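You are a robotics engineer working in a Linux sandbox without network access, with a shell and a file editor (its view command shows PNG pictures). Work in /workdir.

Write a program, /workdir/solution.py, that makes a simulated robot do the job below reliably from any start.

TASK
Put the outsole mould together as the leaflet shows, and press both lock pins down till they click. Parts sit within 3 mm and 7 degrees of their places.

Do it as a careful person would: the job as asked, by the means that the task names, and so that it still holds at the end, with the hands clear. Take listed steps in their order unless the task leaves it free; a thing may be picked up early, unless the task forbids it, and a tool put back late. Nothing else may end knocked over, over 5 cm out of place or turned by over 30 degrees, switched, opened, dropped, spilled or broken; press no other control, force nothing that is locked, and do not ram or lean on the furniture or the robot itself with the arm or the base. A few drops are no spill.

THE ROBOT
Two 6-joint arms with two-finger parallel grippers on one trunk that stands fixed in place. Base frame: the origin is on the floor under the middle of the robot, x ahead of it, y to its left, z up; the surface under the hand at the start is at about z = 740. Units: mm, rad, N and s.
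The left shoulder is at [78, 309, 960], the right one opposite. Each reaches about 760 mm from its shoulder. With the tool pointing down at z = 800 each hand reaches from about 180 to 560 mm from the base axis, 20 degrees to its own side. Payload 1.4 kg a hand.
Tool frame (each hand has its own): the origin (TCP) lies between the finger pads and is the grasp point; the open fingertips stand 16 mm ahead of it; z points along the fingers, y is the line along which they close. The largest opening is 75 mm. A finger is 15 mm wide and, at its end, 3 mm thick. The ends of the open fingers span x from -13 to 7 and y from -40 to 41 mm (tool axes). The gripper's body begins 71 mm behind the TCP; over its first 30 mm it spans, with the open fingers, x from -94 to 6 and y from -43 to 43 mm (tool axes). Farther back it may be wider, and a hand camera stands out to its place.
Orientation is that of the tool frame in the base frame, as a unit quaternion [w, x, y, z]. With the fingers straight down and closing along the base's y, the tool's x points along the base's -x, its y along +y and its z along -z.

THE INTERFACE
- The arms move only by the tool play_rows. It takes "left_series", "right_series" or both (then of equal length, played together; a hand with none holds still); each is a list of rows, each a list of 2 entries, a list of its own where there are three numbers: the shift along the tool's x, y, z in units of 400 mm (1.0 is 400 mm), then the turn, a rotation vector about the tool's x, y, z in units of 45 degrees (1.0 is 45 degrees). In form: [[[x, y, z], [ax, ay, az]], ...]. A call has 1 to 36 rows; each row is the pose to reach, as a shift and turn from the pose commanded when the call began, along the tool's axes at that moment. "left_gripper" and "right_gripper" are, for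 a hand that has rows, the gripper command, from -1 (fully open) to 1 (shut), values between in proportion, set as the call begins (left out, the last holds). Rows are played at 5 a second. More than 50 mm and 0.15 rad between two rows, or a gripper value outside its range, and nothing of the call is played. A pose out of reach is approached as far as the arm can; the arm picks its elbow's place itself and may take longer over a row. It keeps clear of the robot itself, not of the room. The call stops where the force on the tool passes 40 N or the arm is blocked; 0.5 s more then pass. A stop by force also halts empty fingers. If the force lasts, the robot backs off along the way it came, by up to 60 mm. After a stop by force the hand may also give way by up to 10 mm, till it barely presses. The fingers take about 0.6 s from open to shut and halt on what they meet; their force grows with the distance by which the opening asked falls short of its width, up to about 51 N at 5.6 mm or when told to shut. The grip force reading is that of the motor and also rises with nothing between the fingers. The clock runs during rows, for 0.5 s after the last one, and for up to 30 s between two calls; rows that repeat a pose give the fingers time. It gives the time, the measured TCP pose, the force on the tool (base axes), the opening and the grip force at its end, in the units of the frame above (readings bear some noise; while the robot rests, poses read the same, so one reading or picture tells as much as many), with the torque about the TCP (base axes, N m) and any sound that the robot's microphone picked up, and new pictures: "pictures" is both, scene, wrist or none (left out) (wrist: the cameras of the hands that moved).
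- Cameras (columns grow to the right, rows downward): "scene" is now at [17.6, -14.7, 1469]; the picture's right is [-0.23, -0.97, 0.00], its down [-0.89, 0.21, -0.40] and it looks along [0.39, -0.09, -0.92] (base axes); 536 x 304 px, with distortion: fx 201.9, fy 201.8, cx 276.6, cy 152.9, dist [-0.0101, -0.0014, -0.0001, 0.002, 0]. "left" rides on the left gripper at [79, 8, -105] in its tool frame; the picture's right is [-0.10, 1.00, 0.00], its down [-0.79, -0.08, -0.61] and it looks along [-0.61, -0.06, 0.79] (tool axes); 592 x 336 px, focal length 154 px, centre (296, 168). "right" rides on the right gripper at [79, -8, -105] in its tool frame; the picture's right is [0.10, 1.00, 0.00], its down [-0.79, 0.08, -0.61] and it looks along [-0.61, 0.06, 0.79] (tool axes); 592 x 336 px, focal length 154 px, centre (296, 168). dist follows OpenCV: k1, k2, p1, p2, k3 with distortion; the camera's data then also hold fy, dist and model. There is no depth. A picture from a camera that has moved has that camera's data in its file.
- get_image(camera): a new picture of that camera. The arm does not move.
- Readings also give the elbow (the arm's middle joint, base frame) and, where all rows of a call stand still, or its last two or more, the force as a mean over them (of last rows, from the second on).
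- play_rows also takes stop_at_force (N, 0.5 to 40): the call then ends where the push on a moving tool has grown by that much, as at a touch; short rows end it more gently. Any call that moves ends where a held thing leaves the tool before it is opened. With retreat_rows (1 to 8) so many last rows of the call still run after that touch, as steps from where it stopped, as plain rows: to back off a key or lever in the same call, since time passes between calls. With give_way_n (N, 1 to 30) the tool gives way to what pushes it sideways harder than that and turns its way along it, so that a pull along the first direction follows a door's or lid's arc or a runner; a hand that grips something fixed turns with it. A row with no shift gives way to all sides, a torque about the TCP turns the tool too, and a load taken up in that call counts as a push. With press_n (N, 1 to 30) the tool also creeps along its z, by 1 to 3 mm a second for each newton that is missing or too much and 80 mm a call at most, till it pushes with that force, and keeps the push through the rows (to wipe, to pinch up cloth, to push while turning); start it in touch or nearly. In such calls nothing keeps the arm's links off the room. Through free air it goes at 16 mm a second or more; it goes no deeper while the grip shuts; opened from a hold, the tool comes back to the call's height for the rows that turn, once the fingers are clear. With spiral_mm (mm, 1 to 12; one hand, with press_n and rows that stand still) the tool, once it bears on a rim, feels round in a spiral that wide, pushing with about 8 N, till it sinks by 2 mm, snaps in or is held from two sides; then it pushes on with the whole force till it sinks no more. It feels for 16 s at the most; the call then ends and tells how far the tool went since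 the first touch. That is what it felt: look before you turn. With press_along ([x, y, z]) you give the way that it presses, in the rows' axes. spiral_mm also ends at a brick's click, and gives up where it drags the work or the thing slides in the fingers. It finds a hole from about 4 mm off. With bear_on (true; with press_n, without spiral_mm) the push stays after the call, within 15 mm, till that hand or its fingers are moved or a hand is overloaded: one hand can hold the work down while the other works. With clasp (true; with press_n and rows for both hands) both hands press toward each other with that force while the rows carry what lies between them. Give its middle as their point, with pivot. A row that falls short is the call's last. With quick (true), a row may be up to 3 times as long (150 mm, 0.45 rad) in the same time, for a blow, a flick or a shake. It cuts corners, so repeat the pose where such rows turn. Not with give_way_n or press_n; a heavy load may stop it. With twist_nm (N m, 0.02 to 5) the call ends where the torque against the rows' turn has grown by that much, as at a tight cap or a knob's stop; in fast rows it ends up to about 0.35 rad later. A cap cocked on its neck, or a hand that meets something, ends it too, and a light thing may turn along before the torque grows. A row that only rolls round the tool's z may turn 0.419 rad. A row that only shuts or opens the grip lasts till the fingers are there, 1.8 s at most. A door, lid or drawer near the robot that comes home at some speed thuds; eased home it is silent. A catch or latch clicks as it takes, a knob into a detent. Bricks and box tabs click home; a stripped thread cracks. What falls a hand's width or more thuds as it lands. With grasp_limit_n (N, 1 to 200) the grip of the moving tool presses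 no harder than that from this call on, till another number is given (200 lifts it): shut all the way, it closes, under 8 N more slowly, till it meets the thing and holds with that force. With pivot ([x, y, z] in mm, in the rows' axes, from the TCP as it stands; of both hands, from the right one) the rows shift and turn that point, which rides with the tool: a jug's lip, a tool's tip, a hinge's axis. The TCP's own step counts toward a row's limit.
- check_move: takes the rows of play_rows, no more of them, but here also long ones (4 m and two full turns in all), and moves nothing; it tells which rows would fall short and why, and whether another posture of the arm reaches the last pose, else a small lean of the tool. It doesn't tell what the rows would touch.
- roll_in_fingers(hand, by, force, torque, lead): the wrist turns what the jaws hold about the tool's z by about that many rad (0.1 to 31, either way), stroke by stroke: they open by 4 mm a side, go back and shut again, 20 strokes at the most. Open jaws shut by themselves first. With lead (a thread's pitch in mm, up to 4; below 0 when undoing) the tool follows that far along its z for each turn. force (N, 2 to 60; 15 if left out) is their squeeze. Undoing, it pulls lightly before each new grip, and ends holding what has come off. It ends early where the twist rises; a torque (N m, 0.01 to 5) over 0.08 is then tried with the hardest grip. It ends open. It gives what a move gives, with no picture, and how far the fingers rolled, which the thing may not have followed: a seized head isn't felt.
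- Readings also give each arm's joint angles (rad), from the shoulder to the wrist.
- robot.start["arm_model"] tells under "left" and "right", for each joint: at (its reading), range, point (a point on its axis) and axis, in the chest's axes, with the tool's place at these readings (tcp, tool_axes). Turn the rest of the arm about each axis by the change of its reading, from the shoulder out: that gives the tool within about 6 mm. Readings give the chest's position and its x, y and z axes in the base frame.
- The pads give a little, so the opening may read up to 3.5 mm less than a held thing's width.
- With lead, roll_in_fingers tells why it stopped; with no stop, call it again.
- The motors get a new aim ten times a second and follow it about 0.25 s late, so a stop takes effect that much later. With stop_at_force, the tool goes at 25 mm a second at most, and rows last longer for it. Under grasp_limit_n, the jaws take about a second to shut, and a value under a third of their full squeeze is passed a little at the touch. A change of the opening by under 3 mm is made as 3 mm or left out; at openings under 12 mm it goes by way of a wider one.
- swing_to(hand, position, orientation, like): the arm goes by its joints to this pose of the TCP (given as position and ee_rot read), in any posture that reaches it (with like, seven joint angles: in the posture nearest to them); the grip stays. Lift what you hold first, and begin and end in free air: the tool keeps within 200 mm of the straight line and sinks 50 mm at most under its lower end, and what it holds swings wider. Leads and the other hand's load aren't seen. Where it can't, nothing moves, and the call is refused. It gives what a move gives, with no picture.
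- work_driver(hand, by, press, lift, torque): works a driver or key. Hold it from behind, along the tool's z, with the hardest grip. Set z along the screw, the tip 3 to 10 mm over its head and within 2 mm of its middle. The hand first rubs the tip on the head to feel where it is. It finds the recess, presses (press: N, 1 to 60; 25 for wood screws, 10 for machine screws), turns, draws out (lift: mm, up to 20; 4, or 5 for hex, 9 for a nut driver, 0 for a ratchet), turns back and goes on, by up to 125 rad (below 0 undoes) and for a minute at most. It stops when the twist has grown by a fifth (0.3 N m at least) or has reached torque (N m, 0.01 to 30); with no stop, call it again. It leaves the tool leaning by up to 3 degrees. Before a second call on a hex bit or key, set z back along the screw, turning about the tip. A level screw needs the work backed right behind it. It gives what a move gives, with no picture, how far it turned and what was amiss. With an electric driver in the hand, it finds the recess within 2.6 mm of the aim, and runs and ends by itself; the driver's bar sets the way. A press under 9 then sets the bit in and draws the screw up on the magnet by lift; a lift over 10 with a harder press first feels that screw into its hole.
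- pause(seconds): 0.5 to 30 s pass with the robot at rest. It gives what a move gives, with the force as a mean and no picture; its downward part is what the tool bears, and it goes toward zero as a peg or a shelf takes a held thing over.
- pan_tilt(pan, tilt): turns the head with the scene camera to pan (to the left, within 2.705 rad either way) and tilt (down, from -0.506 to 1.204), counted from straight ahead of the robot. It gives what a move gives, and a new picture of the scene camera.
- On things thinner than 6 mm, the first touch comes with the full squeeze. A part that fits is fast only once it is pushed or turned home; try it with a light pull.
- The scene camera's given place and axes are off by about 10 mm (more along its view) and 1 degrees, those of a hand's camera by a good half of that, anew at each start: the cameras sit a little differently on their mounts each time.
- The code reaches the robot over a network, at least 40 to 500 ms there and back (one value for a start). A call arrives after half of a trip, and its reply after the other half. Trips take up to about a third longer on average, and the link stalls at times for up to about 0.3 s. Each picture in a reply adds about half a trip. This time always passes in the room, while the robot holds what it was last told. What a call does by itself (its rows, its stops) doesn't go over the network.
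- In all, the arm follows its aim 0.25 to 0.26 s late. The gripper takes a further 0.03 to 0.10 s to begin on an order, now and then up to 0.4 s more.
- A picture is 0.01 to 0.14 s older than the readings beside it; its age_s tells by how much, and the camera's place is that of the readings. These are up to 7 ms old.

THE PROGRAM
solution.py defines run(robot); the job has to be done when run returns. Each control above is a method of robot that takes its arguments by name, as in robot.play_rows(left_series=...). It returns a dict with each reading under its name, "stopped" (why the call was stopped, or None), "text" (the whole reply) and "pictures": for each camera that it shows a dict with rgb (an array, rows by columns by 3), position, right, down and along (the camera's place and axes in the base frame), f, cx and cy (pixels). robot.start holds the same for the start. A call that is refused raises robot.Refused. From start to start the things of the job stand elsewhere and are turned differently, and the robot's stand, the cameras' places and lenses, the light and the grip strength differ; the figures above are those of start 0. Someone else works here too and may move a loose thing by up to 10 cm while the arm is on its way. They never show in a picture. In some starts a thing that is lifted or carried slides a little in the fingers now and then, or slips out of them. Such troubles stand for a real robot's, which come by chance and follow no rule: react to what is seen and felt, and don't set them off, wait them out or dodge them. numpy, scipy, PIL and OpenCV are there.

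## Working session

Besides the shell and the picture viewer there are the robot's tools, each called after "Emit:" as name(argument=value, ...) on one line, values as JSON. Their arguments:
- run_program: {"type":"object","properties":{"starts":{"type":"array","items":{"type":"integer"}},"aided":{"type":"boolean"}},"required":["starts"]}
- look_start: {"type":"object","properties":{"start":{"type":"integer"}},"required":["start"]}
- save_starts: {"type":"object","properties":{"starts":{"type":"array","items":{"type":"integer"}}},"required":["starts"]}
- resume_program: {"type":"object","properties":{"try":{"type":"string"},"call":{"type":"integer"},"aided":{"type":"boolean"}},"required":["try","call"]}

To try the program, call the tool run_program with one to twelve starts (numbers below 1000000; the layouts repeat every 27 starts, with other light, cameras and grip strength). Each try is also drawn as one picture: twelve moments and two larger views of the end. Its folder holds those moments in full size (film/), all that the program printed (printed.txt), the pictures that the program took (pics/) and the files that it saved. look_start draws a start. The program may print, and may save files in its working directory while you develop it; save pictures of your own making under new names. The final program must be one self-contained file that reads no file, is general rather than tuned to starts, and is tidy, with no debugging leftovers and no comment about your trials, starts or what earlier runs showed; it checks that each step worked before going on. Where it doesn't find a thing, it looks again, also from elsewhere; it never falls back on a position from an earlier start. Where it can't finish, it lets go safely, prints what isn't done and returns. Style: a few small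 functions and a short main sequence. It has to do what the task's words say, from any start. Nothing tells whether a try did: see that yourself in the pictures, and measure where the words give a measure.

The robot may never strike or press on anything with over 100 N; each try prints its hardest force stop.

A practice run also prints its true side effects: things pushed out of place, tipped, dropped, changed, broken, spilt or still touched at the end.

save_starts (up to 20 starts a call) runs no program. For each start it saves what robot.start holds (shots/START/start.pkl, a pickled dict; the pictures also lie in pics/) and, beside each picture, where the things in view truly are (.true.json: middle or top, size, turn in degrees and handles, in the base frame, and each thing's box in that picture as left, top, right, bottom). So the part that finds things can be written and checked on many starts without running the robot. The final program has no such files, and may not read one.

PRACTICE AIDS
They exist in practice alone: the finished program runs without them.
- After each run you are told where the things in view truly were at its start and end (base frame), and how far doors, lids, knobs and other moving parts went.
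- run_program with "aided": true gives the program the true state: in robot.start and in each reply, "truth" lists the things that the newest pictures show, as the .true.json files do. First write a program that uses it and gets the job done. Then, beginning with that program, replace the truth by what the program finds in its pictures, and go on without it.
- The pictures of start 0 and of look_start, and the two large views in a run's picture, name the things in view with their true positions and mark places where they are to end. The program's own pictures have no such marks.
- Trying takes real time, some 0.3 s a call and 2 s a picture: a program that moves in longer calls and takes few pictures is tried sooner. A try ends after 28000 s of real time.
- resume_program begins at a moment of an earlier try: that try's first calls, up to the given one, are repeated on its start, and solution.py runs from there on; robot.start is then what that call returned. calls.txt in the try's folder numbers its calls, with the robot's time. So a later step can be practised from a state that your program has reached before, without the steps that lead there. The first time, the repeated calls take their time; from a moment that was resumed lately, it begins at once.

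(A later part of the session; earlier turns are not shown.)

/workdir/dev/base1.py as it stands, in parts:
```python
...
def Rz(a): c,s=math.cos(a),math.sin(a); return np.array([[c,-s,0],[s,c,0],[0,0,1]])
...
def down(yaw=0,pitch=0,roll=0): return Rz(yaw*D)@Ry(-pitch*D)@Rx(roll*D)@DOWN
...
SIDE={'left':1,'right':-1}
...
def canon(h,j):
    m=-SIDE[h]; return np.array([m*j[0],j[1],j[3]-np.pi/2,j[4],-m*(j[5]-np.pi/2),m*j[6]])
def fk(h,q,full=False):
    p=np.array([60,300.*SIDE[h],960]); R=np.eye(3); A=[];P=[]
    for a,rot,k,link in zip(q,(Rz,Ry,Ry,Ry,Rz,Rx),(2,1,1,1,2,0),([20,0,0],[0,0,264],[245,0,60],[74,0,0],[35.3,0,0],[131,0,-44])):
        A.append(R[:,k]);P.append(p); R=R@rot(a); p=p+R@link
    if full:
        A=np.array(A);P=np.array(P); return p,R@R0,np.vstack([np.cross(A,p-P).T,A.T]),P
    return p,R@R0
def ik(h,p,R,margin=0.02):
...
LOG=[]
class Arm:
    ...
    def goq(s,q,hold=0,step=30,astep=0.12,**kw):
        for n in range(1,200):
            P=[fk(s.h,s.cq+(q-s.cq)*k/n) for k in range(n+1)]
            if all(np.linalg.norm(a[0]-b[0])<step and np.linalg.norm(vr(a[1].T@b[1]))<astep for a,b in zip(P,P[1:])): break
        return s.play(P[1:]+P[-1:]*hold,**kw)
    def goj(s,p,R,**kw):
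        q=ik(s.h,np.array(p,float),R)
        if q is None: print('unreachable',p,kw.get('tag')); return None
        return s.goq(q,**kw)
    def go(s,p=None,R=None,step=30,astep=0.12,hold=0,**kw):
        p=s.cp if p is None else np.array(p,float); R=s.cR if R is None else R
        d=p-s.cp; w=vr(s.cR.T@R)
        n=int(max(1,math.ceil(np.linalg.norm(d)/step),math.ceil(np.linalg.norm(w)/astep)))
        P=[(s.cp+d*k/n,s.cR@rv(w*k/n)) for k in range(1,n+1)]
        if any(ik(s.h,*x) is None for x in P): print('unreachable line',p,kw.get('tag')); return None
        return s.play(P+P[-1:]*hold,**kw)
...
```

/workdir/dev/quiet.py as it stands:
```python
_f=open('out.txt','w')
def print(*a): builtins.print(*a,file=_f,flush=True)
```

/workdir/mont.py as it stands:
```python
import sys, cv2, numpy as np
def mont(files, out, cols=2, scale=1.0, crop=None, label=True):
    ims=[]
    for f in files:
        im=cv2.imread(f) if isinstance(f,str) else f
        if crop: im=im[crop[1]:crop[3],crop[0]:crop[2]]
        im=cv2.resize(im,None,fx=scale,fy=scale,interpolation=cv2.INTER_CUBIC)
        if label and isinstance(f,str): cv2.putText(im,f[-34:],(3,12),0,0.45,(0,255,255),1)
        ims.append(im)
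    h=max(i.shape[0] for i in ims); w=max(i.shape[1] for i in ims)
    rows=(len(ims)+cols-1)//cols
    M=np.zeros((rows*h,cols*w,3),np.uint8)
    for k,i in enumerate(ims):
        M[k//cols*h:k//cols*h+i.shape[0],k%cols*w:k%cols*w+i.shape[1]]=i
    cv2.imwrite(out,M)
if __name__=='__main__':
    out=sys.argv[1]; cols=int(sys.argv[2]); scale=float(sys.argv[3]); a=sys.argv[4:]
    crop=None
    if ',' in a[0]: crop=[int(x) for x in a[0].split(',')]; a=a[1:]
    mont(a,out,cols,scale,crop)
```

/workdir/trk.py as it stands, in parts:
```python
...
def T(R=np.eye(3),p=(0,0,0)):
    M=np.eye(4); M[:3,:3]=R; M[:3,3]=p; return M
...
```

```bash
cd /workdir; cat dev/base1.py dev/quiet.py > solution.py; cat >> solution.py <<'E'
BASES={0:(550,-100),1:(550,-100),2:(500,100),3:(600,-100),4:(550,-100),5:(500,50),6:(550,-50),7:(450,0),8:(450,0),9:(550,0),10:(550,0),11:(550,50),12:(550,100),13:(450,50),14:(550,50),15:(550,-50),16:(450,-100),17:(500,-50),18:(450,-50),19:(550,50)}
def main(robot):
    L=Arm(robot,'left'); R=Arm(robot,'right'); TR={}
    def note(o):
        for t in (o or {}).get('truth') or []: TR[(t['name'],tuple(np.round(np.array(t['centre'])/30)))]=t
        return o
    note(robot.start)
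    for A in (L,R): A.goj([200,480*SIDE[A.h],980],down(50*SIDE[A.h]))
    LOG.append(note(robot.pan_tilt(pan=0,tilt=.95)))
    rng=np.random.default_rng(int(abs(robot.start['left_position'][0]*10)))
    for A in (L,R):
        s=SIDE[A.h]
        for p,yaw,pitch in [((400,420,950),5,15),((520,330,950),0,25),((380,170,950),-20,15),((400,20,950),-35,25)]:
            note(A.goj([p[0],p[1]*s,p[2]],down(yaw*s,pitch),hold=2,pic='wrist',tag='survey'))
        if A is L:
            b=[t for t in TR.values() if t['name']=='pouring bush'][0]['centre']; B=np.array([b[0]+107,b[1]-335,770.])
        n=0
        while n<16:
            p=B+[rng.uniform(-90,15),rng.uniform(-130,130),rng.uniform(50,120)]
            if n>=12: p=np.array([rng.uniform(230,330),s*rng.uniform(100,250),rng.uniform(850,900)])
            rad=math.degrees(math.atan2(p[1]-300*s,p[0]-60))
            yaw=rad+rng.uniform(-100,100); pitch=rng.uniform(-20,45)
            if abs(yaw)>105: continue
            q=ik(A.h,p,down(yaw,pitch),0.1)
            if q is None: continue
            if n%2==0 and abs(q[5])<.6 and rng.random()<.8: continue
            m=fk(A.h,(q+A.cq)/2)
            if m[0][2]<815 or m[0][0]>B[0]+30: continue
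            note(A.goq(q,hold=2,pic='wrist',tag='base',grip=[-1,-1,0,.6][n%4])); n+=1
        A.go(A.cp+[0,0,50],grip=-1)
        for t in list(TR.values()):
            x,y,_=t['centre']; nm=t['name']
            if not any(k in nm for k in('plate','stamp','filler','frame','mould lid','lock','bush','guide')): continue
            if (y>B[1]+90)!=(A is L) or x>B[0]+90 and abs(y-B[1])<260: continue
            rad=math.degrees(math.atan2(y-300*s,x-60))
            for pt in (5,20,35):
                p=np.array([x,y,t['foot_top_z'][1]+50])+Rz(rad*D)@[25 if pt<20 else 0,0,0]; p[2]=max(p[2],825)
                if ik(A.h,p,down(rad,pt),0.05) is not None:
                    A.goj(p,down(rad,pt),hold=2,pic='wrist',tag=nm); break
        A.go(A.cp+[-30,0,50])
        A.goj([200,480*s,980],down(50*s))
    LOG.append(dict(tag='B',B=B))
E
```

```text
(no output)
```

Emit:
run_program(starts=[0,2,3,8,10,13], aided=true)

```text
start 0: the program ran to its end; ended at 160 s after 60 calls; force stops 0; side effects: none; picture: runs/010_start0/film.png
truly, at the start (base frame, mm): heel tread plate middle [619.0, -313.0, 752.0], turned -77.0 degrees; arch tread plate middle [495.0, -296.0, 747.0], turned 5.0 degrees; ball tread plate middle [365.0, -392.0, 747.0], turned -114.0 degrees; toe tread plate middle [539.0, -408.0, 747.0], turned -25.0 degrees; heel filler middle [350.0, -244.0, 745.0], turned -94.0 degrees; mould frame middle [404.0, -57.0, 751.0], turned -77.0 degrees; mould lid middle [491.0, 147.0, 755.0], turned 2.0 degrees; guide pin middle [617.0, 235.0, 782.0], turned -90.0 degrees; air vent middle [403.0, 235.0, 776.0], turned -90.0 degrees; guide pin middle [577.0, 235.0, 782.0], turned -90.0 degrees; air vent middle [369.0, 235.0, 776.0],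 turned -90.0 degrees; pouring bush middle [443.0, 235.0, 779.0], turned -90.0 degrees; lock pin middle [763.0, 113.0, 750.0], turned -56.0 degrees; lock pin middle [678.0, 110.0, 750.0], turned -117.0 degrees; yellow sandal middle [427.0, 495.0, 760.0], turned -5.0 degrees; shoe box right lid wing middle [381.0, 673.0, 741.0], turned to 0.0 degrees (shut 90.0, open 0.0)
truly, at the end (base frame, mm): heel tread plate middle [619.0, -313.0, 752.0], turned -77.0 degrees; arch tread plate middle [495.0, -296.0, 747.0], turned 5.0 degrees; ball tread plate middle [365.0, -392.0, 747.0], turned -114.0 degrees; toe tread plate middle [539.0, -408.0, 747.0], turned -25.0 degrees; size stamp middle [637.0, -228.0, 750.0], turned 179.0 degrees; heel filler middle [350.0, -244.0, 745.0], turned -94.0 degrees; mould frame middle [404.0, -57.0, 751.0], turned -77.0 degrees; mould lid middle [491.0, 147.0, 755.0], turned 2.0 degrees; guide pin middle [617.0, 235.0, 782.0], turned -90.0 degrees; air vent middle [403.0, 235.0, 776.0], turned -90.0 degrees; guide pin middle [577.0, 235.0, 782.0], turned -90.0 degrees; air vent middle [369.0, 235.0, 776.0], turned -90.0 degrees; pouring bush middle [443.0, 235.0, 779.0], turned -90.0 degrees; lock pin middle [763.0, 113.0, 750.0], turned -56.0 degrees; lock pin middle [678.0, 110.0, 750.0], turned -117.0 degrees; yellow sandal middle [427.0, 495.0, 760.0], turned -5.0 degrees
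truly, parts that move: shoe box right lid wing turns from 90 (shut) to 0 (open) degrees: 0 at the start, 0 to 0 on the way, 0 at the end

start 2: the program ran to its end; ended at 173 s after 61 calls; force stops 1, the hardest at 40 N; side effects: none; picture: runs/010_start2/film.png
truly, at the start (base frame, mm): heel tread plate middle [327.0, -238.0, 752.0], turned 88.0 degrees; arch tread plate middle [425.0, -214.0, 747.0], turned -75.0 degrees; ball tread plate middle [515.0, -224.0, 747.0], turned 112.0 degrees; toe tread plate middle [489.0, -101.0, 747.0], turned -133.0 degrees; size stamp middle [595.0, -74.0, 750.0], turned 149.0 degrees; heel filler middle [609.0, -196.0, 745.0], turned -7.0 degrees; mould frame middle [377.0, 0.0, 751.0], turned 79.0 degrees; mould lid middle [478.0, 348.0, 755.0], turned 1.0 degrees; guide pin middle [567.0, 435.0, 782.0], turned -90.0 degrees; air vent middle [353.0, 435.0, 776.0], turned -90.0 degrees; air vent middle [319.0, 435.0, 776.0], turned -90.0 degrees; pouring bush middle [393.0, 435.0, 779.0], turned -90.0 degrees; lock pin middle [274.0, 246.0, 750.0], turned 136.0 degrees; lock pin middle [550.0, 280.0, 750.0], turned 58.0 degrees; mould leaflet middle [731.0, 49.0, 873.0], turned -90.0 degrees
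truly, at the end (base frame, mm): heel tread plate middle [327.0, -238.0, 752.0], turned 88.0 degrees; arch tread plate middle [425.0, -214.0, 747.0], turned -75.0 degrees; ball tread plate middle [515.0, -224.0, 747.0], turned 112.0 degrees; toe tread plate middle [489.0, -101.0, 747.0], turned -133.0 degrees; heel filler middle [609.0, -196.0, 745.0], turned -7.0 degrees; mould frame middle [377.0, 0.0, 751.0], turned 79.0 degrees; mould lid middle [478.0, 348.0, 755.0], turned 1.0 degrees; guide pin middle [567.0, 435.0, 782.0], turned -90.0 degrees; guide pin middle [527.0, 435.0, 782.0], turned -90.0 degrees; pouring bush middle [393.0, 435.0, 779.0], turned -90.0 degrees; lock pin middle [274.0, 246.0, 750.0], turned 136.0 degrees; lock pin middle [550.0, 280.0, 750.0], turned 58.0 degrees; yellow sandal middle [377.0, 695.0, 760.0], turned -5.0 degrees; buckle pack middle [527.0, 695.0, 751.0], turned -82.0 degrees
truly, parts that move: shoe box lid flap turns from 90 (shut) to 0 (open) degrees: 0 at the start, 0 to 0 on the way, 0 at the end

start 3: the program ran to its end; ended at 182 s after 61 calls; force stops 0; side effects: none; picture: runs/010_start3/film.png
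truly, at the start (base frame, mm): heel tread plate middle [488.0, -467.0, 752.0], turned 100.0 degrees; arch tread plate middle [397.0, -370.0, 747.0], turned -170.0 degrees; ball tread plate middle [498.0, -324.0, 747.0], turned 2.0 degrees; toe tread plate middle [617.0, -387.0, 747.0], turned 166.0 degrees; size stamp middle [517.0, -251.0, 750.0], turned 77.0 degrees; heel filler middle [574.0, -310.0, 745.0], turned -144.0 degrees; mould frame middle [484.0, -87.0, 751.0], turned -92.0 degrees; mould lid middle [540.0, 111.0, 755.0], turned 2.0 degrees; guide pin middle [667.0, 235.0, 782.0], turned -90.0 degrees; air vent middle [453.0, 235.0, 776.0], turned -90.0 degrees; guide pin middle [627.0, 235.0, 782.0], turned -90.0 degrees; air vent middle [419.0, 235.0, 776.0], turned -90.0 degrees; pouring bush middle [493.0, 235.0, 779.0], turned -90.0 degrees; lock pin middle [393.0, 29.0, 750.0], turned 109.0 degrees; lock pin middle [696.0, 323.0, 750.0], turned -152.0 degrees; yellow sandal middle [477.0, 495.0, 760.0], turned -5.0 degrees
truly, at the end (base frame, mm): heel tread plate middle [488.0, -467.0, 752.0], turned 100.0 degrees; arch tread plate middle [397.0, -370.0, 747.0], turned -170.0 degrees; ball tread plate middle [498.0, -324.0, 747.0], turned 2.0 degrees; toe tread plate middle [617.0, -387.0, 747.0], turned 166.0 degrees; size stamp middle [517.0, -251.0, 750.0], turned 77.0 degrees; heel filler middle [574.0, -310.0, 745.0], turned -144.0 degrees; mould frame middle [484.0, -87.0, 751.0], turned -92.0 degrees; mould lid middle [540.0, 111.0, 755.0], turned 2.0 degrees; guide pin middle [667.0, 235.0, 782.0], turned -90.0 degrees; guide pin middle [627.0, 235.0, 782.0], turned -90.0 degrees; pouring bush middle [493.0, 235.0, 779.0], turned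 -90.0 degrees; lock pin middle [393.0, 29.0, 750.0], turned 109.0 degrees; lock pin middle [696.0, 323.0, 750.0], turned -152.0 degrees; yellow sandal middle [477.0, 495.0, 760.0], turned -5.0 degrees; shoe box right lid wing middle [431.0, 673.0, 741.0], turned to 0.0 degrees (shut 90.0, open 0.0); shoe box right back ear middle [421.0, 778.0, 741.0], turned to 0.0 degrees (shut 90.0, open 0.0)
truly, parts that move: shoe box lid flap turns from 90 (shut) to 0 (open) degrees: 0 at the start, 0 to 0 on the way, 0 at the end; shoe box right lid wing turns from 90 (shut) to 0 (open) degrees: 0 at the start, 0 to 0 on the way, 0 at the end; shoe box right back ear turns from 90 (shut) to 0 (open) degrees: 0 at the start, 0 to 0 on the way, 0 at the end

start 8: the program ran to its end; ended at 176 s after 60 calls; force stops 0; side effects: none; picture: runs/010_start8/film.png
truly, at the start (base frame, mm): heel tread plate middle [263.0, -270.0, 752.0], turned 139.0 degrees; arch tread plate middle [440.0, -178.0, 747.0], turned 11.0 degrees; ball tread plate middle [547.0, 8.0, 747.0], turned -173.0 degrees; toe tread plate middle [464.0, -324.0, 747.0], turned -40.0 degrees; size stamp middle [300.0, -184.0, 750.0], turned 56.0 degrees; heel filler middle [329.0, -231.0, 745.0], turned -121.0 degrees; mould frame middle [301.0, 21.0, 751.0], turned -108.0 degrees; mould lid middle [356.0, 265.0, 755.0], turned 2.0 degrees; guide pin middle [517.0, 335.0, 782.0], turned -90.0 degrees; air vent middle [303.0, 335.0, 776.0], turned -90.0 degrees; guide pin middle [477.0, 335.0, 782.0], turned -90.0 degrees; air vent middle [269.0, 335.0, 776.0], turned -90.0 degrees; pouring bush middle [343.0, 335.0, 779.0], turned -90.0 degrees; lock pin middle [458.0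, 441.0, 750.0], turned -133.0 degrees; lock pin middle [542.0, 143.0, 750.0], turned -82.0 degrees; yellow sandal middle [327.0, 595.0, 760.0], turned -5.0 degrees
truly, at the end (base frame, mm): heel tread plate middle [263.0, -270.0, 752.0], turned 139.0 degrees; arch tread plate middle [440.0, -178.0, 747.0], turned 11.0 degrees; ball tread plate middle [547.0, 8.0, 747.0], turned -173.0 degrees; toe tread plate middle [464.0, -324.0, 747.0], turned -40.0 degrees; heel filler middle [329.0, -231.0, 745.0], turned -121.0 degrees; mould frame middle [301.0, 21.0, 751.0], turned -108.0 degrees; mould lid middle [356.0, 265.0, 755.0], turned 2.0 degrees; guide pin middle [517.0, 335.0, 782.0], turned -90.0 degrees; guide pin middle [477.0, 335.0, 782.0], turned -90.0 degrees; air vent middle [269.0, 335.0, 776.0], turned -90.0 degrees; pouring bush middle [343.0, 335.0, 779.0], turned -90.0 degrees; lock pin middle [458.0, 441.0, 750.0], turned -133.0 degrees; lock pin middle [542.0, 143.0, 750.0], turned -82.0 degrees; yellow sandal middle [327.0, 595.0, 760.0], turned -5.0 degrees; shoe box lid flap middle [402.0, 680.0, 741.0], turned to 0.0 degrees (shut 90.0, open 0.0); buckle pack middle [477.0, 595.0, 751.0], turned -82.0 degrees
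truly, parts that move: shoe box lid flap turns from 90 (shut) to 0 (open) degrees: 0 at the start, 0 to 0 on the way, 0 at the end

start 10: the program ran to its end; ended at 177 s after 63 calls; force stops 0; side effects: none; picture: runs/010_start10/film.png
truly, at the start (base frame, mm): heel tread plate middle [353.0, -285.0, 752.0], turned 29.0 degrees; arch tread plate middle [406.0, -369.0, 747.0], turned 10.0 degrees; ball tread plate middle [480.0, -274.0, 747.0], turned -133.0 degrees; toe tread plate middle [655.0, -260.0, 747.0], turned -22.0 degrees; heel filler middle [427.0, -182.0, 745.0], turned 112.0 degrees; mould frame middle [412.0, -15.0, 751.0], turned 120.0 degrees; mould lid middle [461.0, 223.0, 755.0], turned -21.0 degrees; guide pin middle [617.0, 335.0, 782.0], turned -90.0 degrees; air vent middle [403.0, 335.0, 776.0], turned -90.0 degrees; guide pin middle [577.0, 335.0, 782.0], turned -90.0 degrees; air vent middle [369.0, 335.0, 776.0], turned -90.0 degrees; pouring bush middle [443.0, 335.0, 779.0], turned -90.0 degrees; lock pin middle [583.0, 403.0, 750.0], turned -93.0 degrees; lock pin middle [442.0, 410.0, 750.0], turned -100.0 degrees; yellow sandal middle [427.0, 595.0, 760.0], turned -5.0 degrees; shoe box lid flap middle [502.0, 680.0, 741.0], turned to 0.0 degrees (shut 90.0, open 0.0)
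truly, at the end (base frame, mm): heel tread plate middle [353.0, -285.0, 752.0], turned 29.0 degrees; arch tread plate middle [406.0, -369.0, 747.0], turned 10.0 degrees; ball tread plate middle [480.0, -274.0, 747.0], turned -133.0 degrees; toe tread plate middle [655.0, -260.0, 747.0], turned -22.0 degrees; heel filler middle [427.0, -182.0, 745.0], turned 112.0 degrees; mould frame middle [389.0, 35.0, 751.0], turned 120.0 degrees; mould lid middle [461.0, 223.0, 755.0], turned -21.0 degrees; air vent middle [403.0, 335.0, 776.0], turned -90.0 degrees; pouring bush middle [443.0, 335.0, 779.0], turned -90.0 degrees; lock pin middle [583.0, 403.0, 750.0], turned -93.0 degrees; lock pin middle [442.0, 410.0, 750.0], turned -100.0 degrees; yellow sandal middle [427.0, 595.0, 760.0], turned -5.0 degrees; shoe box right lid wing middle [381.0, 773.0, 741.0], turned to 0.0 degrees (shut 90.0, open 0.0); shoe box lid flap middle [502.0, 680.0, 741.0], turned to 0.0 degrees (shut 90.0, open 0.0)
truly, parts that move: shoe box lid flap turns from 90 (shut) to 0 (open) degrees: 0 at the start, 0 to 0 on the way, 0 at the end; shoe box right lid wing turns from 90 (shut) to 0 (open) degrees: 0 at the start, 0 to 0 on the way, 0 at the end

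start 13: the program ran to its end; ended at 193 s after 62 calls; force stops 0; side effects: none; picture: runs/010_start13/film.png
truly, at the start (base frame, mm): heel tread plate middle [601.0, -267.0, 752.0], turned -9.0 degrees; arch tread plate middle [470.0, -153.0, 747.0], turned 35.0 degrees; ball tread plate middle [393.0, -174.0, 747.0], turned 27.0 degrees; toe tread plate middle [587.0, -328.0, 747.0], turned -85.0 degrees; size stamp middle [420.0, -373.0, 750.0], turned -57.0 degrees; heel filler middle [533.0, -230.0, 745.0], turned -147.0 degrees; mould frame middle [304.0, 60.0, 751.0], turned -108.0 degrees; mould lid middle [436.0, 504.0, 755.0], turned 169.0 degrees; guide pin middle [517.0, 385.0, 782.0], turned -90.0 degrees; air vent middle [303.0, 385.0, 776.0], turned -90.0 degrees; guide pin middle [477.0, 385.0, 782.0], turned -90.0 degrees; air vent middle [269.0, 385.0, 776.0], turned -90.0 degrees; pouring bush middle [343.0, 385.0, 779.0], turned -90.0 degrees; lock pin middle [246.0, 510.0, 750.0], turned -167.0 degrees; lock pin middle [607.0, 340.0, 750.0], turned 18.0 degrees
truly, at the end (base frame, mm): heel tread plate middle [601.0, -267.0, 752.0], turned -9.0 degrees; arch tread plate middle [470.0, -153.0, 747.0], turned 35.0 degrees; ball tread plate middle [393.0, -174.0, 747.0], turned 27.0 degrees; toe tread plate middle [587.0, -328.0, 747.0], turned -85.0 degrees; size stamp middle [420.0, -373.0, 750.0], turned -57.0 degrees; heel filler middle [533.0, -230.0, 745.0], turned -147.0 degrees; mould frame middle [304.0, 60.0, 751.0], turned -108.0 degrees; mould lid middle [436.0, 504.0, 755.0], turned 169.0 degrees; pouring bush middle [343.0, 385.0, 779.0], turned -90.0 degrees; lock pin middle [246.0, 510.0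, 750.0], turned -167.0 degrees; lock pin middle [607.0, 340.0, 750.0], turned 18.0 degrees; yellow sandal middle [327.0, 645.0, 760.0], turned -5.0 degrees; buckle pack middle [477.0, 645.0, 751.0], turned -82.0 degrees; shoe box lid flap middle [402.0, 730.0, 741.0], turned to 0.0 degrees (shut 90.0, open 0.0); shoe box right lid wing middle [281.0, 823.0, 741.0], turned to 0.0 degrees (shut 90.0, open 0.0)
truly, parts that move: shoe box lid flap turns from 90 (shut) to 0 (open) degrees: 0 at the start, 0 to 0 on the way, 0 at the end; shoe box left lid wing turns from 90 (shut) to 0 (open) degrees: 0 at the start, 0 to 0 on the way, 0 at the end; shoe box right lid wing turns from 90 (shut) to 0 (open) degrees: 0 at the start, 0 to 0 on the way, 0 at the end
```

```bash
cd /workdir; grep -n -B2 -A2 -v "None$" runs/010_start2/out.txt | cut -c1-250 | head -20; python3 -c "
from trk import *
L=pickle.load(open('runs/010_start2/log.pkl','rb'))
for i,o in enumerate(L):
    if o.get('stopped'):
        print(o['text'][:900]); k=i
ims=[o['pictures'][o['hand']]['rgb'][...,::-1] for o in L[k-2:k+2] if o.get('pictures')]
mont(ims,'v/a.png',2)
"
```

```text
53-heel tread plate right t 160.3 cmd [ 351.4 -232.3  825. ] err [-142.2  -61.1  -53. ] dq [-486.2  294.1  183.7  182.9  127.8  564. ] F [-1.6, 0.9, 1.9] w 74.4 None
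54-arch tread plate right t 162.3 cmd [ 449.3 -208.3  825. ] err [-226.8 -115.1  -37.8] dq [-615.4  230.1  384.6  344.9  156.8  307. ] F [-6.0, 11.6, 26.4] w 74.6 None
55:ball tread plate right t 164.0 cmd [ 539.7 -219.9  825. ] err [-308.9 -146.3   -4.3] dq [-685.5   39.8  831.8  404.1  148.8   72. ] F [1.2, -0.9, -0.9] w 74.4 stopped in row 6 (right hand): the force on the tool passed its limit at 40 N (the readi
56-toe tread plate right t 166.2 cmd [ 489. -101.  825.] err [-188.  -162.4    1.4] dq [-595.3  189.3  164.2  780.   429.8  136. ] F [2.2, -1.5, -0.1] w 74.4 None
57-heel filler right t 168.6 cmd [ 609. -196.  825.] err [-330.7 -160.4  -47.6] dq [-632.2  -88.   942.6  370.9  252.8   30. ] F [4.7, 8.1, 16.2] w 75.0 None
t: 164.0
left_position: [200.2, 478.3, 979.8]
left_ee_rot: [0.0, -0.419, 0.908, 0.001]
left_wrist_force: [-0.4, -1.1, -0.1]
left_mean force: [0.32, 0.49, 0.46]
left_torque: [0.0, -0.05, 0.01]
left_width: 75.0
left_grasp_force: 0.1
left_joint angles: [-0.897, -0.003, 0.0, 1.831, 1.316, 1.573, -0.033]
left_elbow: [71.9, 315.0, 1223.9]
right_position: [230.8, -366.2, 820.7]
right_ee_rot: [-0.531, 0.28, 0.779, 0.183]
right_wrist_force: [1.2, -0.9, -0.9]
right_mean force: [-6.13, 22.98, 35.19]
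right_torque: [-0.07, -0.02, -0.01]
right_width: 74.4
right_grasp_force: 0.1
right_joint angles: [-0.52, 1.155, 0.0, 1.559, 1.616, 1.422, 0.072]
right_elbow: [287.0, -430.0, 1067.0]
right joints allow a turn about the tool's z of: [1.396, -0.175]
chest position: [0.0, -0.2, 960.2]
chest axes: [[1.0, -0.0002, 0.0], [0.0002, 1.0, 0.0], [0.0, 0.0, 1.0]]
head pan, tilt: [0.002, 0.949]
stops so far: 1, the h
```

View /workdir/v/a.png

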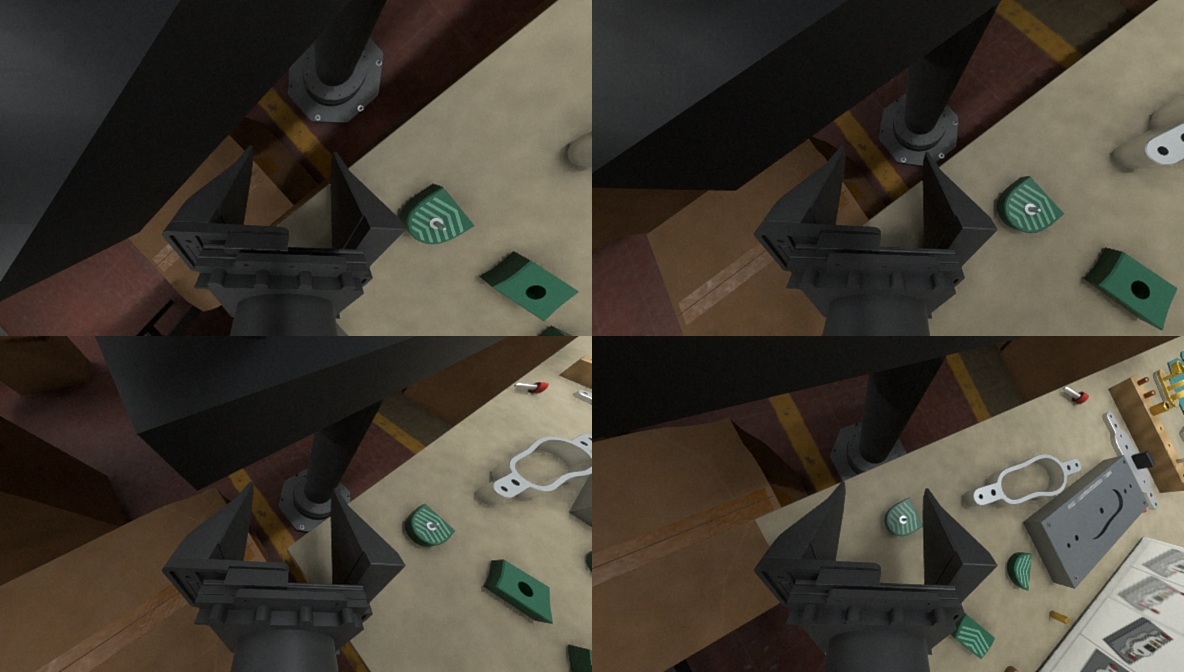

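```bash
cd /workdir; sed -n 46,54p runs/010_start2/out.txt | cut -c1-200;  python3 -c "
from trk import *
L=pickle.load(open('runs/010_start2/log.pkl','rb'))
prev=None
for i,o in enumerate(L):
    if 'cmd' in o and np.linalg.norm(np.array(o[o['hand']+'_position'])-o['cmd'][0])>30:
        print(i,o['text'][-900:]); print(L[i-1]['cmd'],L[i-1]['cq']/D,o['cmd'],o['cq']/D); break
"; for s in 0 3 8 10 13; do awk '{print}' runs/010_start$s/out.txt | grep -c . ; done; python3 -c "
from trk import *
for s in (0,2,3,8,10,13):
  L=pickle.load(open(f'runs/010_start{s}/log.pkl','rb'))
  print(s,[(i,o['tag'],int(np.linalg.norm(np.array(o[o['hand']+'_position'])-o['cmd'][0]))) for i,o in enumerate(L) if 'cmd' in o and np.linalg.norm(np.array(o[o['hand']+'_position'])-o['cmd'][0])>20])
"
```

```text
base right t 140.1 cmd [432.1  73.2 844.2] err [-0.5 -2.4  4.2] dq [ -3.8 -31.3  41.7 -28.3  10.4 -17.5] F [-4.2, -6.5, -0.9] w 38.0 None
base right t 141.8 cmd [411.7  17.4 824.2] err [-0.4 -1.  -3.1] dq [  2.7   5.9   4.2  -5.1 -10.7   1.9] F [2.1, 4.5, -1.0] w 15.0 None
base right t 146.4 cmd [ 233.7 -235.6  899.8] err [5.2 2.  1.5] dq [ 15.    9.3 -10.9 -12.3 -12.8  13.4] F [2.1, 1.1, 0.2] w 75.0 None
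base right t 150.2 cmd [ 250.5 -110.8  852.9] err [-0.5 -0.3  0.9] dq [ -4.9 -15.2  14.9 -10.8   9.1  -5.2] F [-2.2, -3.1, -0.4] w 75.0 None
base right t 153.5 cmd [ 237.1 -221.7  853. ] err [-0.2  2.1  1.5] dq [ 7.2  5.6 -9.  10.6  4.4 -7.6] F [1.2, 2.0, 0.0] w 38.0 None
base right t 156.1 cmd [ 242.8 -220.   884.3] err [-23.5  -1.  -15.7] dq [  64.7  291.2 -148.5  143.1 -338.1 1164.1] F [2.1, 1.9, 0.6] w 15.0 None
 right t 157.2 cmd [ 242.8 -220.   934.3] err [  0.  -16.9 -28.4] dq [ -33.3  370.4 -144.7   74.1 -319.1 1066.1] F [-3.7, 2.6, -2.7] w 74.4 None
heel tread plate right t 160.3 cmd [ 351.4 -232.3  825. ] err [-142.2  -61.1  -53. ] dq [-486.2  294.1  183.7  182.9  127.8  564. ] F [-1.6, 0.9, 1.9] w 74.4 None
arch tread plate right t 162.3 cmd [ 449.3 -208.3  825. ] err [-226.8 -115.1  -37.8] dq [-615.4  230.1  384.6  344.9  156.8  307. ] F [-6.0, 11.6, 26.4] w 74.6 None
53 t: 157.2
left_position: [199.9, 478.5, 980.0]
left_ee_rot: [-0.001, -0.42, 0.908, 0.0]
left_wrist_force: [0.4, 1.1, -0.1]
left_torque: [0.04, -0.02, -0.04]
left_width: 75.0
left_grasp_force: 0.1
left_joint angles: [-0.899, -0.005, 0.0, 1.831, 1.316, 1.573, -0.033]
left_elbow: [71.9, 315.0, 1223.9]
right_position: [242.8, -236.9, 905.9]
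right_ee_rot: [0.065, 0.085, 0.985, 0.134]
right_wrist_force: [-3.7, 2.6, -2.7]
right_torque: [-0.06, -0.07, -0.06]
right_width: 74.4
right_grasp_force: 0.0
right_joint angles: [0.063, -0.281, 0.0, 2.379, 0.873, 1.325, 0.255]
right_elbow: [7.0, -302.9, 1214.0]
right joints allow a turn about the tool's z of: [1.92, -2.618]
chest position: [0.0, 0.0, 960.2]
chest axes: [[1.0, 0.0, 0.0], [0.0, 1.0, 0.0], [0.0, 0.0, 1.0]]
head pan, tilt: [0.002, 0.949]
(array([ 242.8, -220. ,  884.3]), array([[-0.4, -0.9,  0.3],
       [-0.7,  0.5,  0.6],
       [-0.7, -0. , -0.8]])) [  5.5 -34.6  65.1  32.5  32.4 -46.5] (array([ 242.8, -220. ,  934.3]), array([[-0.4, -0.9,  0.3],
       [-0.7,  0.5,  0.6],
       [-0.7, -0. , -0.8]])) [  5.5 -37.3  54.6  45.8  32.4 -46.5]
59
60
59
62
61
0 []
2 [(52, 'base', 28), (53, '', 33), (54, 'heel tread plate', 163), (55, 'arch tread plate', 257), (56, 'ball tread plate', 341), (57, 'toe tread plate', 248), (58, 'heel filler', 370), (59, 'mould frame', 271), (60, '', 273), (61, '', 203)]
3 []
8 []
10 []
13 []
```

```bash
cd /workdir; python3 -c "
from trk import *
np.set_printoptions(precision=2)
for s in (0,3,8,10,13):
  L=pickle.load(open(f'runs/010_start{s}/log.pkl','rb'))
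  for h in SIDE:
    X=[];Y=[];Q=[]
    for o in L:
        if o.get('hand')==h and o['cq'] is not None and o.get('pictures'):
            q=canon(h,o[h+'_joint angles']); J=fk(h,q,True)[2]
            w=np.r_[np.array(o.get(h+'_mean force',o[h+'_wrist_force']))/1000,o[h+'_torque']]
            X.append(J.T@w); Y.append(q-o['cq']); Q.append(q)
    X=np.array(X);Y=np.array(Y)
    K=(X*Y).sum(0)/(Y*Y).sum(0); print(s,h,len(X),'K',K,'res mrad',(Y-X/K).std(0)*1e3,'rms',Y.std(0)*1e3)
print(L[10]['text'])
"

```

```text
0 left 24 K [ 14.49 -42.29 114.58 -49.05   6.43  -0.61] res mrad [ 15.78   9.82   8.02  28.58  19.04 157.89] rms [ 4.94 16.16 13.71 10.86  8.43  8.1 ]
0 right 27 K [  9.35 -43.52 128.76 -15.11   6.58  12.17] res mrad [22.73  8.1   7.1  92.1  13.1   9.46] rms [ 4.89 14.68 11.74  8.77  6.18  6.41]
3 left 25 K [ 39.71 -29.64  42.29  27.91  -2.68   8.91] res mrad [ 6.72 19.63 32.06 41.5  48.49 12.76] rms [ 3.93 13.77 13.55 10.25  9.11  8.17]
3 right 27 K [ 30.36 -53.34 121.54 -46.3    0.42   6.68] res mrad [  8.89   6.68  11.22  29.27 173.18  23.73] rms [ 3.53 12.73  9.86 10.85  8.67  6.51]
8 left 25 K [ 18.58 -43.37  91.08 -84.11   0.91  -4.08] res mrad [11.59  7.24  8.82 11.82 74.68 37.97] rms [ 4.64 15.45 15.21 10.82  7.38  5.87]
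8 right 26 K [ -0.76 -32.25 109.96 -25.2    4.54   2.67] res mrad [254.97  14.1    7.59  41.52  19.15  44.6 ] rms [ 4.61 11.66 10.72  8.78  7.49  7.8 ]
10 left 26 K [ 14.84 -45.92  81.57 -32.88   7.46  -1.06] res mrad [ 15.97   8.72  15.61  42.62  13.8  101.  ] rms [ 5.38 14.33 14.25  9.53  7.15  8.21]
10 right 28 K [ 29.72 -47.96  48.33  24.51  -0.97  10.23] res mrad [10.75 12.18 33.25 53.72 97.61 13.38] rms [ 4.19 12.68 15.05 10.94  6.75  6.05]
13 left 26 K [ 30.88 -37.1  104.91 -44.65   4.57   5.36] res mrad [ 8.44 10.08  8.37 25.86 23.61 20.8 ] rms [ 6.07 14.82 12.49  9.63  8.31  6.91]
13 right 27 K [ 25.41 -36.63  77.4  -28.49   1.72  15.65] res mrad [11.52 13.91 16.12 45.88 52.76  7.46] rms [ 5.03 14.14 13.97  9.46  7.42  6.22]
t: 24.8
left_position: [394.8, -59.0, 843.6]
left_ee_rot: [0.155, -0.14, 0.978, 0.021]
left_wrist_force: [-1.3, 2.0, 0.6]
left_mean force: [-1.37, 2.5, 0.02]
left_torque: [-0.02, 0.06, -0.05]
left_width: 38.0
left_grasp_force: 0.1
left_joint angles: [0.838, 0.894, 0.0, 1.063, 1.04, 1.852, 1.101]
left_elbow: [211.0, 131.8, 1124.8]
right_position: [199.8, -481.1, 979.7]
right_ee_rot: [-0.005, 0.418, 0.908, -0.002]
right_wrist_force: [0.9, -1.6, 0.7]
right_mean force: [1.96, -1.54, 0.93]
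right_torque: [0.01, 0.04, 0.01]
right_width: 75.0
right_grasp_force: 0.1
right_joint angles: [-0.901, 0.009, 0.0, 1.82, 1.319, 1.578, -0.038]
right_elbow: [74.0, -317.2, 1224.0]
left joints allow a turn about the tool's z of: [3.316, -0.873]
chest position: [0.0, -0.0, 960.1]
chest axes: [[1.0, 0.0, 0.0], [0.0, 1.0, 0.0], [0.0, 0.0, 1.0]]
head pan, tilt: [0.002, 0.951]
```

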